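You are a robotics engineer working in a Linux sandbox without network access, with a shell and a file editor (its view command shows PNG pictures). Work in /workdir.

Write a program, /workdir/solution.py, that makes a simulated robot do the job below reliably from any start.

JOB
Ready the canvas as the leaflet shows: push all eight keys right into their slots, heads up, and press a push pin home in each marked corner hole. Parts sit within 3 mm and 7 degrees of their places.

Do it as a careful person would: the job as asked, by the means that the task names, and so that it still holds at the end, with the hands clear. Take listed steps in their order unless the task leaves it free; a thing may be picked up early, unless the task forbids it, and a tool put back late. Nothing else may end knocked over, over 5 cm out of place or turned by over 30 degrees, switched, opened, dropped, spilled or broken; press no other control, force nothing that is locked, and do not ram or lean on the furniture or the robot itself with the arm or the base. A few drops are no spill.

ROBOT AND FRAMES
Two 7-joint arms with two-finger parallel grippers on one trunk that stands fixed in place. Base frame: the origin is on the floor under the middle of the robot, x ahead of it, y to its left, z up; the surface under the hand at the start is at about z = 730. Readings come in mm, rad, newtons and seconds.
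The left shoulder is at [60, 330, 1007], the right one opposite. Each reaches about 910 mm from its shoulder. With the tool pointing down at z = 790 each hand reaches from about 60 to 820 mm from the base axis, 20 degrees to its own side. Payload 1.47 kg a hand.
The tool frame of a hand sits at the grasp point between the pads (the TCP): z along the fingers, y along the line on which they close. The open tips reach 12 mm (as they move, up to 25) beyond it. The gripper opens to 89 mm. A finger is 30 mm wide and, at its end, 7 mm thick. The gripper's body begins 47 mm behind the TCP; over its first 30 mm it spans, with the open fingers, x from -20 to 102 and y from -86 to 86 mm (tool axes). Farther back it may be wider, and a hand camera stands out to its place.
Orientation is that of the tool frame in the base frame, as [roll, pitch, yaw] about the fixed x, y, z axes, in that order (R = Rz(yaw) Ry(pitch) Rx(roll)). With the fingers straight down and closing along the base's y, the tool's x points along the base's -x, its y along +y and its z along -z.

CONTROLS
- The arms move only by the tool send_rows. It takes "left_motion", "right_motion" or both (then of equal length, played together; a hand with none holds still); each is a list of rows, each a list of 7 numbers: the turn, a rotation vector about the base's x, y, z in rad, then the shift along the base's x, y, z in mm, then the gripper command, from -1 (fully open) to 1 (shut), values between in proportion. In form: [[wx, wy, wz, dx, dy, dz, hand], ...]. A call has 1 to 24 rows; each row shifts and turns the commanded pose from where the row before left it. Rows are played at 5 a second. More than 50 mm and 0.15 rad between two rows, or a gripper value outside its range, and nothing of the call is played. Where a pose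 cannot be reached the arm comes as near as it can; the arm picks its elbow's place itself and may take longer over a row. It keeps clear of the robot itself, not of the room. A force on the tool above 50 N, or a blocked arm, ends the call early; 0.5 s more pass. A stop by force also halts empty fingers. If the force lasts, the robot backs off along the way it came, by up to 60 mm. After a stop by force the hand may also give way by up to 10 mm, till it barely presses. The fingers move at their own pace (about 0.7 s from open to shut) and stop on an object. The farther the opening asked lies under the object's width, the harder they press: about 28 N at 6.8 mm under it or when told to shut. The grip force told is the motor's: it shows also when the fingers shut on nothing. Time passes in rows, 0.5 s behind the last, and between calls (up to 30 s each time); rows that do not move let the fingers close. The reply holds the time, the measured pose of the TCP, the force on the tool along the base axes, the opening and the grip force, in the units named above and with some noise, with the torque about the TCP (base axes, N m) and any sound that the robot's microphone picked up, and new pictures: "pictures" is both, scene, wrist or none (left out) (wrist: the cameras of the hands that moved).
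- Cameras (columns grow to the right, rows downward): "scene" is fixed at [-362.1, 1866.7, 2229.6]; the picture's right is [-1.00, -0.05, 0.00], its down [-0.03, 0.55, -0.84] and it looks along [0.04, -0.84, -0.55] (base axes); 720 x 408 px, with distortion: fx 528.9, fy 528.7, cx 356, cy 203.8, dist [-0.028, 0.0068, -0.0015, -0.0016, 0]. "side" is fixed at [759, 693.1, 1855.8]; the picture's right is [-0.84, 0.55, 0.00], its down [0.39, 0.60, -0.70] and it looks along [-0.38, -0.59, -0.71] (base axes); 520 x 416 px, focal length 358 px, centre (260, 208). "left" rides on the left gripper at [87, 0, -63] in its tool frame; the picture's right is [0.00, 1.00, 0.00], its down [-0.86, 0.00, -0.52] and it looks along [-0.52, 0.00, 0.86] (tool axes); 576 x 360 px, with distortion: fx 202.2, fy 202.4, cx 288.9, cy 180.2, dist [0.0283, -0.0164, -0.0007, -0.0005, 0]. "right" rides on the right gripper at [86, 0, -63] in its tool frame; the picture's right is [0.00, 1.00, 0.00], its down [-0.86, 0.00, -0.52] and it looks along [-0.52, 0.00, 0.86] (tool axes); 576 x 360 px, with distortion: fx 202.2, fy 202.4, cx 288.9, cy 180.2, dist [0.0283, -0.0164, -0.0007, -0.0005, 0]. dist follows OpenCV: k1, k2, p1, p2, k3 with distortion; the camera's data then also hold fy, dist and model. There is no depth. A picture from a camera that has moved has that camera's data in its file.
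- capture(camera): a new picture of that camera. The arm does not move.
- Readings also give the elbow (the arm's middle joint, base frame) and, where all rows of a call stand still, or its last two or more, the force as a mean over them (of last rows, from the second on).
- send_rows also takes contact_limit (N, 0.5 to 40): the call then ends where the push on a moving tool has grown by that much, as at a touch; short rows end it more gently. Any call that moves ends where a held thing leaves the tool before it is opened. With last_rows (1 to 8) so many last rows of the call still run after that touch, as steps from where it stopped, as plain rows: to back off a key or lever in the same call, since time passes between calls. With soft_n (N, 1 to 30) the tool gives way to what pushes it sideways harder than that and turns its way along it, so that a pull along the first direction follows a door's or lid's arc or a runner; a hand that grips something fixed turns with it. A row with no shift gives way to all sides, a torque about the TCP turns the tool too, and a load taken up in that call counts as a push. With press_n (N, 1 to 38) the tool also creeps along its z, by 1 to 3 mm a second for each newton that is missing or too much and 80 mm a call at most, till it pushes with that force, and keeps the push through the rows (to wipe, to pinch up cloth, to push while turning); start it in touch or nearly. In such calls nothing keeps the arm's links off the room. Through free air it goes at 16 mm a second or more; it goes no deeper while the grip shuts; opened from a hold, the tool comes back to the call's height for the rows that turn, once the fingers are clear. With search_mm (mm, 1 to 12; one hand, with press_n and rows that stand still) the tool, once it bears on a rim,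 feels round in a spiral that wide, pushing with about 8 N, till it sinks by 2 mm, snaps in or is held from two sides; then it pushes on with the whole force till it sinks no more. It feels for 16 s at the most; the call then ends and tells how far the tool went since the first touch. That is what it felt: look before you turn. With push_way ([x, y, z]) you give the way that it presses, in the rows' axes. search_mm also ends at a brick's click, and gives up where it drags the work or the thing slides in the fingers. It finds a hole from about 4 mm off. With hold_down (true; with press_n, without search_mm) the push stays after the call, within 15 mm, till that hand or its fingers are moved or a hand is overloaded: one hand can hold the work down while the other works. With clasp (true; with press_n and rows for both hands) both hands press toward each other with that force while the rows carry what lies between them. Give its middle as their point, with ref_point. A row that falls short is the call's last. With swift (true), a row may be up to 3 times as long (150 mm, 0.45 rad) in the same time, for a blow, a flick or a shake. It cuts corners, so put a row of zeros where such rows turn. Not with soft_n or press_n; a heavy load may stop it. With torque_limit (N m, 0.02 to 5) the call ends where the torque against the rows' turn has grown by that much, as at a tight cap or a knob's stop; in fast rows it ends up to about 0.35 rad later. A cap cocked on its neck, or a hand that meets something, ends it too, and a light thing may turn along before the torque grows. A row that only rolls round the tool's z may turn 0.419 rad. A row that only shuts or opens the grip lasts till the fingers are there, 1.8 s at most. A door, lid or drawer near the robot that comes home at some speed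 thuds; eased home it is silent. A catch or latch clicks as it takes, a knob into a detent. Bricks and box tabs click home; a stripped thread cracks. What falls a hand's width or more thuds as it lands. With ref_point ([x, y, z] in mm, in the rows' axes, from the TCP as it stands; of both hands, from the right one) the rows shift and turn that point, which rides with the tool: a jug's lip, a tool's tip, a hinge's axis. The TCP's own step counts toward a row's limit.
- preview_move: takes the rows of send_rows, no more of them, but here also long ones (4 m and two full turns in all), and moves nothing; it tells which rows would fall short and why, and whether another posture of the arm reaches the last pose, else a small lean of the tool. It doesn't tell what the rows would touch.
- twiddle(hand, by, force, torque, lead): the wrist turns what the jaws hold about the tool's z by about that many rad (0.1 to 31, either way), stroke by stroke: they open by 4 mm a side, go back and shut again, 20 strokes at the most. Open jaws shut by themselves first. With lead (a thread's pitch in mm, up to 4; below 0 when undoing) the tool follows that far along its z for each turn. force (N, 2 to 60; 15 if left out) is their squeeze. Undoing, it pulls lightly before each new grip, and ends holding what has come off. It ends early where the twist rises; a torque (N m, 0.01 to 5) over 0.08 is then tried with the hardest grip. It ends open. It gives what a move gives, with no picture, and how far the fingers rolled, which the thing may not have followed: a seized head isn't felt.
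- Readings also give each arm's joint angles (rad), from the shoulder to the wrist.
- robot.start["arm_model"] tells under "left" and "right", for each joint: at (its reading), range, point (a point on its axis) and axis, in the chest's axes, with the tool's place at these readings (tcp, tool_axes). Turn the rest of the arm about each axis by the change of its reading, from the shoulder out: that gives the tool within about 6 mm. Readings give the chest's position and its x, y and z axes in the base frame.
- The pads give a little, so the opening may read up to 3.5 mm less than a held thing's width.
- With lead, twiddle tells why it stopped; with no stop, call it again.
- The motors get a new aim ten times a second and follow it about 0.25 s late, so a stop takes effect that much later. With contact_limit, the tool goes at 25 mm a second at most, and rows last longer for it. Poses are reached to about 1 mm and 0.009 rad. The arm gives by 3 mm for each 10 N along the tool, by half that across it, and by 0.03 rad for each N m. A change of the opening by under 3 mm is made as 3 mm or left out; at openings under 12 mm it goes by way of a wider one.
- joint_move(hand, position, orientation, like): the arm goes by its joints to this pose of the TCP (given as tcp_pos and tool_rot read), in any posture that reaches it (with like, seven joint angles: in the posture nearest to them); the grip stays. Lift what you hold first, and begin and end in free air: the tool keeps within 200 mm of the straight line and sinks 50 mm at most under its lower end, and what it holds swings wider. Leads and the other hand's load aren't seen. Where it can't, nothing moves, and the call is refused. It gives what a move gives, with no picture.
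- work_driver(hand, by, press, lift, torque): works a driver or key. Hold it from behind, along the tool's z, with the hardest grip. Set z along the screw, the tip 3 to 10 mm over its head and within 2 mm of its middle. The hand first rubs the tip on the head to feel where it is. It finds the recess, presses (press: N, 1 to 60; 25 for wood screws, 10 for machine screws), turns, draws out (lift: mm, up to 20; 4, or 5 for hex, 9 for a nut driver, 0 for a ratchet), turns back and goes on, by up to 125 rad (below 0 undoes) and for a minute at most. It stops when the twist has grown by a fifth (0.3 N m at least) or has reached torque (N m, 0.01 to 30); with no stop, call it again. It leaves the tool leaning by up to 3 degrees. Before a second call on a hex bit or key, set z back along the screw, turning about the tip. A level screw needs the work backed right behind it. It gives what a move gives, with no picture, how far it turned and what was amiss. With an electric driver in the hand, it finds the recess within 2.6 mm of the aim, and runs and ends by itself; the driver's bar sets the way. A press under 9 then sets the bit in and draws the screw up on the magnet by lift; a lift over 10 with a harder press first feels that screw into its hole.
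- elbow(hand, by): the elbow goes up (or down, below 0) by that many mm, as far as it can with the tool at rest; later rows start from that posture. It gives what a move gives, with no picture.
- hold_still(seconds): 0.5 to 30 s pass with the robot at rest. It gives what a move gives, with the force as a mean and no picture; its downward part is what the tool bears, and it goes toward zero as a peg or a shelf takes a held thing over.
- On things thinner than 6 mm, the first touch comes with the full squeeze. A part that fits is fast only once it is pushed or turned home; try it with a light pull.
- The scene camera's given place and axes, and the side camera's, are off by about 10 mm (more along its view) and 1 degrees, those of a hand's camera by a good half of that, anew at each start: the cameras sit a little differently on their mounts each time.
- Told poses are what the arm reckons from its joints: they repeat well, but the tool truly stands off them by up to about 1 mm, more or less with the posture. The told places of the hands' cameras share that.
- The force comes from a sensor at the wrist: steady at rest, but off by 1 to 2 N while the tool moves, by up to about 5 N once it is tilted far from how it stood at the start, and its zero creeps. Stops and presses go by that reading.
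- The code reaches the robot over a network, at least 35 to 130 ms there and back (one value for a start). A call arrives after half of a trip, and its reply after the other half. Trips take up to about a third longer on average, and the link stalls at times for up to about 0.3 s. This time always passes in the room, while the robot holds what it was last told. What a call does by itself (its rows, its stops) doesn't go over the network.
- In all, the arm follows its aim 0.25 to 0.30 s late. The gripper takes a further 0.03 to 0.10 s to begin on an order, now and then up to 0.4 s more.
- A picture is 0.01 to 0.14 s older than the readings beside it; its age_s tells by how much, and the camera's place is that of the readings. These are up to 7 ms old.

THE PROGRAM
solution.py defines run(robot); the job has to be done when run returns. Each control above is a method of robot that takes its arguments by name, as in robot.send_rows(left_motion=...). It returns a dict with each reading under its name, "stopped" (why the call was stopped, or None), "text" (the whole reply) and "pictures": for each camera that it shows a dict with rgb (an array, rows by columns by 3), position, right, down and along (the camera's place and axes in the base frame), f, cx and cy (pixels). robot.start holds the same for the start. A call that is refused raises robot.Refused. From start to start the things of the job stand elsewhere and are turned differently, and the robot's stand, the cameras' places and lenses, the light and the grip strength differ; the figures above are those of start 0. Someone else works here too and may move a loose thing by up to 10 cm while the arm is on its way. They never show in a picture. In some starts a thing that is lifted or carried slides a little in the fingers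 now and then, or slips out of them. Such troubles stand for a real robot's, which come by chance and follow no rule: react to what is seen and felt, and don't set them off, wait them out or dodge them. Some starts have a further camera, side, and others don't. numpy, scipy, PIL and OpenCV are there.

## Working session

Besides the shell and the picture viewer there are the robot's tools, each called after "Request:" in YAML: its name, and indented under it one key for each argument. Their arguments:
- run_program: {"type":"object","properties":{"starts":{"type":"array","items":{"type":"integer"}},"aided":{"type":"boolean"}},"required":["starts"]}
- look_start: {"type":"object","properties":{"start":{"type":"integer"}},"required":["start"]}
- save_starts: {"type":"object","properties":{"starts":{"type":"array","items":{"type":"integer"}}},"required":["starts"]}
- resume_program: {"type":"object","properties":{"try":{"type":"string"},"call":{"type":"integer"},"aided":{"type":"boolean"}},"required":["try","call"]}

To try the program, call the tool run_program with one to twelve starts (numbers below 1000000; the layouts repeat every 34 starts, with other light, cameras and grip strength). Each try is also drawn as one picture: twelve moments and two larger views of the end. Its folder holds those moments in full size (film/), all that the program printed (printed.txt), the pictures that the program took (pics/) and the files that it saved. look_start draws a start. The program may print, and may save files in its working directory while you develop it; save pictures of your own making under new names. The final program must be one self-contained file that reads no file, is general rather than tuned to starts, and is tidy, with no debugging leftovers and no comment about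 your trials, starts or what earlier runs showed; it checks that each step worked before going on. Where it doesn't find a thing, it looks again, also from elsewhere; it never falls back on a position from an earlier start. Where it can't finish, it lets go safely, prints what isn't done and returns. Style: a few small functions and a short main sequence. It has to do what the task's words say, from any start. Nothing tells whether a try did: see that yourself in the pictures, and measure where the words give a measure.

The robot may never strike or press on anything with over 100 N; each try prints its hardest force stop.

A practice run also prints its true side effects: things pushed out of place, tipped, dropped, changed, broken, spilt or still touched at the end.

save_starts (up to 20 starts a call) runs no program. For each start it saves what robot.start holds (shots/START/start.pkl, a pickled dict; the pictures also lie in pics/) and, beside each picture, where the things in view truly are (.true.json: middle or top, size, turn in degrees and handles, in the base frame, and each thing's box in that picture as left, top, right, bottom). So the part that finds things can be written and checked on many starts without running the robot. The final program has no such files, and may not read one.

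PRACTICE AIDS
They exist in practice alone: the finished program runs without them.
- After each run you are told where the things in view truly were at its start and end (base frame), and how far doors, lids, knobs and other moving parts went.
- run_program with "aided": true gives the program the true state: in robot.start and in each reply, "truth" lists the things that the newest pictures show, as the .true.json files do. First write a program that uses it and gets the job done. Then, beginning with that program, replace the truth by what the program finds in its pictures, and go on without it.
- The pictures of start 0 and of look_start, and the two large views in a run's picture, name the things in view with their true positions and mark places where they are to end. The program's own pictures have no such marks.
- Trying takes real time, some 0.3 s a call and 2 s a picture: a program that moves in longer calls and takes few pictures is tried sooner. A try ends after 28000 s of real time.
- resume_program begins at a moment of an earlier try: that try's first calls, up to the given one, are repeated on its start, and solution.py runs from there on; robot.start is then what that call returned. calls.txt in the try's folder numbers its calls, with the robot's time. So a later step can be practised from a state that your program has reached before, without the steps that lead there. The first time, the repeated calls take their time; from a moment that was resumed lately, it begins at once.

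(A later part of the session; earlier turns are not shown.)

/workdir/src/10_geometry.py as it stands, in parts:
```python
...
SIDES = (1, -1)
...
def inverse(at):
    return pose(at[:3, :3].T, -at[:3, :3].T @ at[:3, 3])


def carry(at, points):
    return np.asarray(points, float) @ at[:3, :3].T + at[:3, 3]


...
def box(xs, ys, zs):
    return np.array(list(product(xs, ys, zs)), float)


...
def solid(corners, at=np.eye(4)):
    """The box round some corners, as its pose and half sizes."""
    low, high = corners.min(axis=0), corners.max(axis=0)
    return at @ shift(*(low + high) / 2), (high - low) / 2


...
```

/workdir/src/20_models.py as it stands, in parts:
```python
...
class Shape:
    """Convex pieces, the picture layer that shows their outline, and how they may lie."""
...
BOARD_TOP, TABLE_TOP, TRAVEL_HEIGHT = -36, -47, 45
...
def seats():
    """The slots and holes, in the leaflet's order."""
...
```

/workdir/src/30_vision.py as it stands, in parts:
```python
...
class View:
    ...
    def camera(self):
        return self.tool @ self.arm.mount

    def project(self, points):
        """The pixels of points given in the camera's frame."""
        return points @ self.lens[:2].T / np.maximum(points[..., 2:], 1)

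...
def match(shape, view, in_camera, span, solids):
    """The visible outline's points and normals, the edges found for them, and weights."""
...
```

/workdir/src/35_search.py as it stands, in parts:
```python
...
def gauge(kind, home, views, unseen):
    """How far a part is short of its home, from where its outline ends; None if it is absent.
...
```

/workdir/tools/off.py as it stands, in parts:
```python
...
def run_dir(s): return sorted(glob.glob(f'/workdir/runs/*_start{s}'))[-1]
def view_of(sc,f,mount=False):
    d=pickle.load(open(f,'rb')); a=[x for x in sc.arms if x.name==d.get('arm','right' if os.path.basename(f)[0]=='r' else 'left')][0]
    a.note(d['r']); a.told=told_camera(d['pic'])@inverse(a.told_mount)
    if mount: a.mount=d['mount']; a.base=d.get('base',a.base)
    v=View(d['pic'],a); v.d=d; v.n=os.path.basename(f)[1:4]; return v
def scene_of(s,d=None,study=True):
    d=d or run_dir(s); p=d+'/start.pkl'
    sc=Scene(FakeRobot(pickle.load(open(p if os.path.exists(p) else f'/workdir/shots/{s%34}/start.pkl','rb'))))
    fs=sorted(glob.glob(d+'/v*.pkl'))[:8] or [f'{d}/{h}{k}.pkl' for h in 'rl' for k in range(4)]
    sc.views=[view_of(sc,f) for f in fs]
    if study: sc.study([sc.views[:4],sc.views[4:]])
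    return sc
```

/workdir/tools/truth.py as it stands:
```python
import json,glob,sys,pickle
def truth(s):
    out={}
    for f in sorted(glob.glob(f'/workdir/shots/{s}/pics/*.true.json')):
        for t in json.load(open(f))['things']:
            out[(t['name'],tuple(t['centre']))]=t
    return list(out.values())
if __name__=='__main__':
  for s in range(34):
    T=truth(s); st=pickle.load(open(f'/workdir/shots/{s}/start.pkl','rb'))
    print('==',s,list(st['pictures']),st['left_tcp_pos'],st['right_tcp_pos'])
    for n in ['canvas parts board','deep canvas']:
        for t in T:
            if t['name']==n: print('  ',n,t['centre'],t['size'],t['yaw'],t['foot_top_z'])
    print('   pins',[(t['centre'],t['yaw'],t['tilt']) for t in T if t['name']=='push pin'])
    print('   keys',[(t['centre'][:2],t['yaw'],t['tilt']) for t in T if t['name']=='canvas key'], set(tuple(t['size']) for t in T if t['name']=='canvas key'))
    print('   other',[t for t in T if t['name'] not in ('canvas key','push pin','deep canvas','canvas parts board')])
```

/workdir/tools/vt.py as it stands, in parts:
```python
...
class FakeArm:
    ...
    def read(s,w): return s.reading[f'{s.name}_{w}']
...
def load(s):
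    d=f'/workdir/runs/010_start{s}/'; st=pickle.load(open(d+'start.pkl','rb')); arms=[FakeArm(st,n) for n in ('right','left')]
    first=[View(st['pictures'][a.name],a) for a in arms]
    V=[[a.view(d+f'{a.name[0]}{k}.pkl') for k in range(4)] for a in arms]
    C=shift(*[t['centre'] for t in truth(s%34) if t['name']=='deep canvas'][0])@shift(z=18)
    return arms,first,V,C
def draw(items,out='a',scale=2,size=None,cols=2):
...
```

View /workdir/view/a.png

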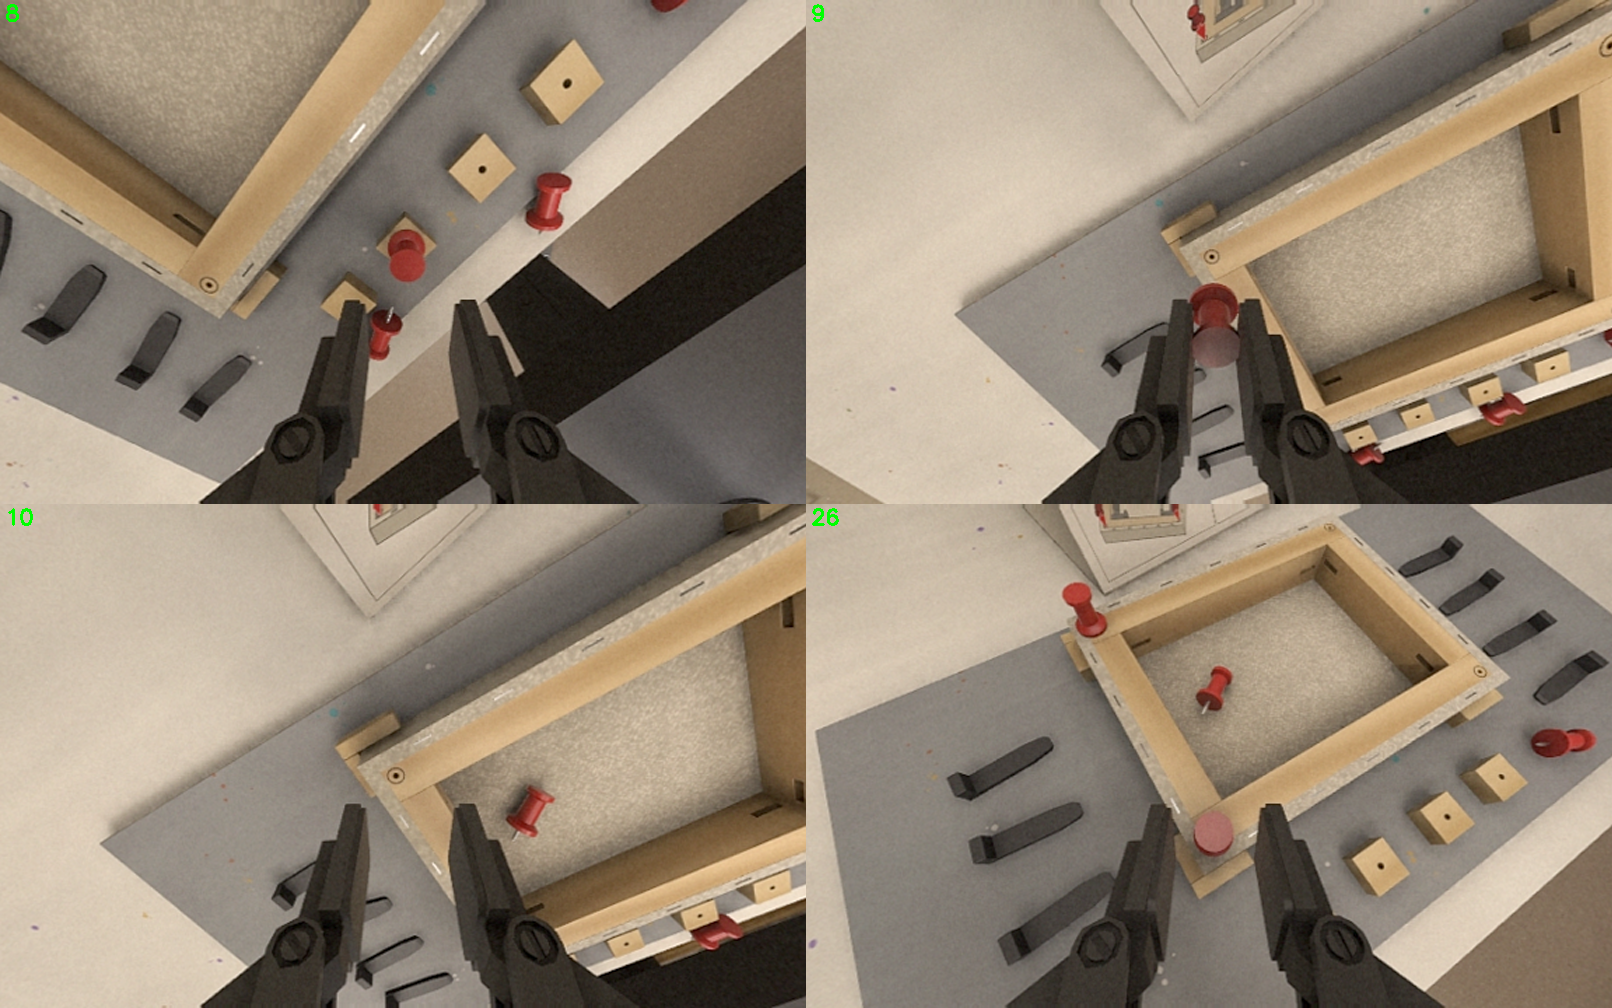

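```bash
cd /workdir; sed -n '/def draw/,$p' tools/vt.py; ls runs/013_start50 | tr '\n' ' '; cat > /tmp/t.py <<'E'
exec(open('/workdir/tools/off.py').read())
d=run_dir(50); sc=scene_of(50,d,False)
fs=sorted(glob.glob(d+'/v*.pkl'))[-8:]
vs=[view_of(sc,f,True) for f in fs]
for v in vs: print(v.n,v.arm.name,v.camera[:3,3].round())
for seat in sc.seats[8:]:
    print(seat.name,gauge(seat.kind,seat.at,vs,'unseen'),np.array(gauge.last))
    for v in vs: print('   ',v.n,gauge(seat.kind,seat.at,[v],'unseen'),np.array(gauge.last),end='')
    print()
E
python3 /tmp/t.py
```

```text
def draw(items,out='a',scale=2,size=None,cols=2):
    ims=[]
    for v,shapes in items:
        O=[(outline(sh,v,inverse(v.camera)@at),inverse(v.camera)@at) for sh,at in shapes]; P=[o[1] for o,_ in O]
        if size: c=np.vstack(P).mean(0); M=np.array([[scale,0,size[0]/2-scale*c[0]],[0,scale,size[1]/2-scale*c[1]]]); S=size
        else: M=np.array([[scale,0,0],[0,scale,0.]]); S=(int(576*scale),int(360*scale))
        im=cv2.warpAffine(v.rgb,M,S,flags=cv2.INTER_CUBIC); im=(255*(im/255)**.8).astype(np.uint8)
        for (p3,p,_),T in O:
            for q,ok in zip(p,v.shows(carry(T,p3))): cv2.circle(im,tuple(np.clip(M@np.r_[q,1],-1e4,1e4).round().astype(int)),1,(0,255,0) if ok else (0,160,255),-1)
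        ims.append(im[...,::-1])
    ims+=[ims[0]*0]*(-len(ims)%cols); cv2.imwrite(f'/workdir/view/{out}.png',np.vstack([np.hstack(ims[i:i+cols]) for i in range(0,len(ims),cols)]))
calls.txt film film.png log.txt pics printed.txt solution.py start.pkl v000.pkl v001.pkl v002.pkl v003.pkl v004.pkl v005.pkl v006.pkl v007.pkl v008.pkl v009.pkl v010.pkl v011.pkl v012.pkl v013.pkl v014.pkl v015.pkl v016.pkl v017.pkl v018.pkl v019.pkl v020.pkl v021.pkl v022.pkl v023.pkl v024.pkl v025.pkl v026.pkl v027.pkl v028.pkl v029.pkl v030.pkl v031.pkl v032.pkl v033.pkl v034.pkl v035.pkl v036.pkl v037.pkl v038.pkl v039.pkl v040.pkl 033 right [-155. -131.  193.]
034 right [-156. -135.  189.]
035 right [-21. -75. 159.]
036 right [-17. -73. 155.]
037 right [-200.   52.  187.]
038 right [ -99. -129.  187.]
039 left [-199.  -44.  176.]
040 left [-97. 135. 176.]
far left hole 0.0 [ 0.    0.15  0.41 12.  ]
    033 0.0 [0.   0.13 0.43 5.  ]    034 -0.5 [-0.5   0.13  0.44  5.  ]    035 unseen [0 0 0 0]    036 unseen [0 0 0 0]    037 unseen [0 0 0 0]    038 unseen [0 0 0 0]    039 unseen [0 0 0 2]    040 unseen [0 0 0 0]
near left hole 4.75 [ 4.75  0.15  0.58 24.  ]
    033 4.75 [ 4.75  0.14  0.58 12.  ]    034 4.5 [ 4.5   0.16  0.59 12.  ]    035 unseen [0 0 0 0]    036 unseen [0 0 0 0]    037 unseen [0 0 0 0]    038 unseen [0 0 0 0]    039 unseen [0 0 0 0]    040 unseen [0 0 0 0]
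far right hole -0.5 [-0.5   0.19  0.46 24.  ]
    033 1.0 [1.   0.12 0.48 6.  ]    034 0.0 [0.   0.12 0.44 7.  ]    035 unseen [0 0 0 0]    036 unseen [0 0 0 0]    037 -0.5 [-0.5   0.3   0.47 11.  ]    038 unseen [0 0 0 0]    039 unseen [0 0 0 0]    040 unseen [0 0 0 0]
near right hole 1.5 [ 1.5   0.07  0.32 34.  ]
    033 None [ 5.5  -0.   -0.06  8.  ]    034 2.5 [2.5  0.09 0.43 9.  ]    035 unseen [0 0 0 0]    036 1.25 [ 1.25  0.11  0.47 16.  ]    037 unseen [0 0 0 1]    038 unseen [0 0 0 0]    039 unseen [0 0 0 0]    040 unseen [0 0 0 0]
```

```bash
cd /workdir; tail -32 runs/013_start50/calls.txt | cut -c1-200; cat > /tmp/t.py <<'E'
import pickle,glob
for f in sorted(glob.glob('/workdir/runs/013_start50/v*.pkl')):
    d=pickle.load(open(f,'rb')); r=d['r']; a=d['arm']
    print(f[-7:-4],a,r['clock'],r[a+'_joint angles'],r[a+'_elbow'])
s=pickle.load(open('/workdir/runs/013_start50/start.pkl','rb')); print(s['arm_model'])
E
python3 /tmp/t.py
```

```text
249 429.6 s send_rows
250 431.5 s send_rows
251 434.2 s send_rows
252 436.1 s send_rows
253 436.9 s send_rows
254 438.2 s send_rows
255 439.5 s send_rows
256 439.6 s capture
257 439.8 s preview_move
258 440.0 s preview_move
259 443.4 s send_rows
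260 443.6 s capture
261 443.7 s preview_move
262 443.9 s preview_move
263 446.3 s send_rows
264 446.4 s capture
265 446.6 s preview_move
266 446.7 s preview_move
267 446.9 s preview_move
268 449.9 s send_rows
269 450.1 s preview_move
270 450.2 s preview_move
271 455.1 s send_rows
272 455.2 s capture
273 455.4 s preview_move
274 455.5 s preview_move
275 457.8 s send_rows
276 457.9 s capture
277 458.1 s preview_move
278 458.2 s preview_move
279 462.7 s preview_move
280 466.0 s send_rows
000 right 7.8 [1.234, -0.264, -0.45, 2.498, -0.152, 0.89, -0.675] [71.0, -367.0, 1301.9]
001 right 10.5 [1.018, -0.328, -0.785, 2.489, -0.281, 0.906, -1.136] [60.0, -399.9, 1296.0]
002 right 18.1 [0.883, 0.194, -0.813, 2.079, 0.175, 0.934, 1.548] [148.1, -283.0, 1288.1]
003 right 21.1 [1.136, -0.08, -0.552, 2.325, -0.058, 0.885, 2.192] [93.9, -322.0, 1302.9]
004 left 33.2 [0.553, -0.072, 0.339, 2.323, 0.033, 0.888, -0.702] [74.9, 300.1, 1303.1]
005 left 36.0 [0.333, -0.164, 0.051, 2.424, 0.01, 0.881, -1.196] [62.9, 326.1, 1304.9]
006 left 43.3 [0.255, 0.175, -0.01, 2.028, -0.002, 0.939, 1.82] [159.0, 305.1, 1286.0]
007 left 46.2 [0.511, 0.066, 0.197, 2.171, -0.024, 0.902, 2.297] [117.0, 286.0, 1296.2]
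008 left 58.5 [0.51, 0.01, 0.298, 2.468, 0.01, 0.496, -0.03] [99.0, 290.9, 1299.1]
009 left 71.6 [0.347, 0.436, 0.079, 1.784, -0.024, 0.759, -0.091] [219.9, 267.9, 1251.1]
010 left 102.6 [0.33, 0.459, 0.098, 1.84, -0.002, 0.67, -0.113] [224.9, 268.2, 1246.9]
011 right 113.5 [1.941, -0.478, -1.107, 2.447, -0.518, 0.993, -0.38] [145.0, -418.9, 1277.9]
012 right 116.2 [1.574, -0.726, -1.241, 2.424, -0.757, 1.126, -0.756] [110.0, -511.8, 1237.0]
013 right 123.6 [2.3, -0.283, -2.128, 2.049, -0.291, 0.962, 1.902] [165.1, -381.1, 1281.0]
014 right 126.6 [2.433, 0.155, -1.871, 2.299, 0.176, 0.895, 2.018] [69.9, -271.7, 1299.2]
015 left 139.2 [0.278, -0.084, 0.6, 2.323, 0.058, 0.892, -0.735] [70.0, 295.9, 1303.1]
016 left 142.0 [0.08, -0.157, 0.286, 2.412, 0.056, 0.883, -1.246] [63.0, 314.9, 1304.0]
017 left 149.4 [0.059, 0.188, 0.187, 2.018, -0.049, 0.939, 1.84] [164.9, 314.0, 1284.9]
018 left 152.3 [0.318, 0.073, 0.38, 2.166, -0.042, 0.911, 2.29] [120.9, 290.3, 1296.0]
019 left 167.5 [0.932, -0.438, -0.262, 2.944, 1.859, 0.243, -2.265] [23.9, 400.9, 1294.1]
020 left 185.0 [0.677, 0.452, -0.56, 1.981, 1.454, 0.988, 1.011] [208.2, 247.1, 1251.1]
021 left 214.6 [0.641, 0.417, -0.478, 2.018, 1.48, 0.899, 0.944] [203.9, 252.9, 1256.1]
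022 left 221.9 [0.89, 0.524, -0.522, 1.85, 0.471, 0.609, -0.424] [196.9, 202.0, 1238.1]
023 left 235.3 [0.906, 0.55, -0.55, 1.801, 0.468, 0.689, -0.403] [200.0, 196.2, 1233.0]
024 left 239.4 [1.239, 0.503, -0.4, 1.719, 0.326, 1.265, -0.044] [138.9, 163.0, 1240.2]
025 left 255.2 [1.134, -0.127, -0.592, 2.59, -2.829, 0.22, 2.793] [89.1, 336.9, 1302.8]
026 left 287.9 [1.885, -0.344, -1.435, 2.635, -2.712, 0.365, 2.44] [138.1, 401.0, 1285.0]
027 right 302.9 [2.098, 1.084, -1.929, 2.704, 1.276, 1.401, 1.311] [-23.0, -89.2, 1160.9]
028 right 321.9 [1.621, 1.112, -1.269, 2.499, 3.065, 1.264, -2.084] [97.0, -58.0, 1122.9]
029 right 351.8 [1.19, 0.494, -0.937, 2.478, 2.873, 1.155, -2.698] [161.1, -190.8, 1249.9]
030 right 355.9 [1.185, 0.641, -0.951, 1.918, 0.791, 0.681, -0.445] [175.0, -161.0, 1223.9]
031 right 369.2 [1.161, 0.639, -0.939, 1.885, 0.749, 0.744, -0.407] [178.9, -164.0, 1224.0]
032 right 374.2 [1.166, 0.796, -0.923, 1.564, 0.918, 1.283, 0.918] [190.1, -134.0, 1189.0]
033 right 392.4 [1.792, 1.196, -0.859, 2.948, 0.552, -1.384, 1.098] [36.2, -43.1, 1082.0]
034 right 421.6 [1.742, 1.166, -0.841, 2.96, 0.513, -1.429, 1.072] [50.0, -43.8, 1090.1]
035 right 426.3 [1.447, 0.724, -1.403, 2.133, -2.014, -0.909, 2.047] [136.1, -137.0, 1220.8]
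036 right 439.5 [1.414, 0.763, -1.382, 2.08, -2.039, -0.963, 2.094] [144.2, -131.0, 1211.9]
037 right 443.4 [1.766, 0.637, -1.375, 1.977, -2.443, -1.133, 1.667] [74.9, -140.9, 1236.0]
038 right 446.3 [1.171, 0.581, -1.297, 1.96, -2.499, -1.098, 1.166] [173.9, -190.8, 1244.1]
039 left 455.1 [1.731, 0.798, -1.33, 1.78, -2.323, -1.255, 1.747] [75.1, 105.9, 1202.8]
040 left 457.8 [1.286, 0.682, -1.319, 1.887, -2.414, -1.175, 1.276] [163.9, 157.1, 1226.0]
{'left': {'at': [0.70023, -0.23195, -0.23754, 2.02109, -0.0555, 1.34757, -2.66198], 'range': [[-3.05433, 3.05433], [-2.02458, 2.05949], [-3.05433, 3.05433], [-0.05236, 3.15905], [-3.05433, 3.05433], [-1.65806, 3.10669], [-3.05433, 3.05433]], 'point': [[60.0, 330.0, 0.0], [60.0, 330.0, 0.0], [8.5, 373.4, 285.2], [54.4, 350.8, 296.9], [367.7, 192.1, 296.1], [367.7, 192.1, 296.1], [434.9, 157.0, 199.1]], 'axis': [[0.0, 0.0, -1.0], [0.6444, 0.7647, 0.0], [0.1758, -0.1481, -0.9732], [0.4513, 0.8908, -0.0541], [-0.8642, 0.4513, 0.2225], [0.4629, 0.8864, 0.0], [0.0009, -0.0005, 1.0]], 'slides': [False, False, False, False, False, False, False], 'tcp': [434.8, 157.0, 49.3], 'tool_axes': [[-1.0, 0.0017, 0.0009], [0.0017, 1.0, 0.0005], [-0.0009, 0.0005, -1.0]]}, 'right': {'at': [1.4488, -0.46705, -0.8327, 1.99037, -0.34191, 1.48301, -2.43718], 'range': [[-3.05433, 3.05433], [-2.02458, 2.05949], [-3.05433, 3.05433], [-0.05236, 3.15905], [-3.05433, 3.05433], [-1.65806, 3.10669], [-3.05433, 3.05433]], 'point': [[60.0, -330.0, 0.0], [60.0, -330.0, 0.0], [44.0, -460.9, 261.6], [86.3, -434.4, 277.5], [368.1, -229.2, 320.4], [368.1, -229.2, 320.4], [426.2, -180.1, 223.5]], 'axis': [[0.0, 0.0, 1.0], [-0.9926, 0.1216, 0.0], [-0.0548, -0.4469, 0.8929], [-0.5876, 0.7374, 0.3331], [0.7596, 0.6446, -0.0871], [-0.6471, 0.7624, -0.001], [0.001, -0.0004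, -1.0]], 'slides': [False, False, False, False, False, False, False], 'tcp': [426.3, -180.2, 73.7], 'tool_axes': [[-1.0, 0.0006, -0.001], [0.0006, 1.0, -0.0004], [0.001, -0.0004, -1.0]]}}
```

```bash
cd /workdir; cat > /tmp/t.py <<'E'
exec(open('/workdir/tools/off.py').read())
from scipy.optimize import least_squares
out=[]
for s,ns in ((50,[8,19,24,27,34]),(57,[8,13]),(86,[8,11]),(98,[8,29])):
    d=run_dir(s); sc=scene_of(s,d,False)
    for n in ns:
        v=view_of(sc,f'{d}/v{n:03}.pkl',True); v.cam=v.camera.copy(); out.append(v)
def shape(p,y): return Shape([box((p[0]-p[1],p[0]+p[1]),(y-p[2],y+p[2]),(BOARD_TOP,BOARD_TOP+p[3]))],'wood')
p=np.array([-155,12,12,14,30,85.])
for it in range(6):
    M=[]
    for v in out:
        v.arm.base=v.d['base']; v.arm.mount=v.d['mount']
        for k,sg in product((4,5),SIDES):
            sh=shape(p,p[k]*sg); T=inverse(v.cam)
            pts,nr,found,w=match(sh,v,T,3,[solid(box((-101,101),(-127,127),(-36,0)))])
            if len(pts): M.append((v,k,sg,(pts-sh.pieces[0].min(0))/np.ptp(sh.pieces[0],axis=0),nr,found,w))
    def res(q):
        r=[]
        for v,k,sg,u,nr,found,w in M:
            b=shape(q,q[k]*sg).pieces[0]; r.append(w*(((v.project(carry(inverse(v.cam),b.min(0)+u*np.ptp(b,axis=0)))-found)*nr).sum(1)+.0))
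        return np.concatenate(r)
    p=least_squares(res,p,loss='cauchy',f_scale=.5).x; print(p,np.median(abs(res(p))))
F=Shape([box((70*t,115*t),(95*s,140*s),(BOARD_TOP,BOARD_TOP+14)) for t in SIDES for s in SIDES],'wood')
its=[]
for v in (out[0],out[4]):
    v.arm.base=v.d['base']; v.arm.mount=v.d['mount']; its.append((v,[(F,np.eye(4))]+[(shape(p,y),np.eye(4)) for y in (30,85,-30,-85)]))
draw(its,scale=2.4,cols=1)
E
python3 /tmp/t.py
```

```text
[-155.83   11.65   12.69   15.81   29.86   84.8 ] 0.4587723051622362
[-155.89   11.6    12.7    15.79   29.87   84.8 ] 0.45524531959249664
[-155.89   11.6    12.7    15.79   29.87   84.81] 0.46831297733042976
[-155.88   11.6    12.7    15.79   29.87   84.8 ] 0.4706526129185228
[-155.89   11.6    12.7    15.79   29.87   84.81] 0.46675864260909894
[-155.89   11.59   12.7    15.79   29.88   84.8 ] 0.4670291931905229
```

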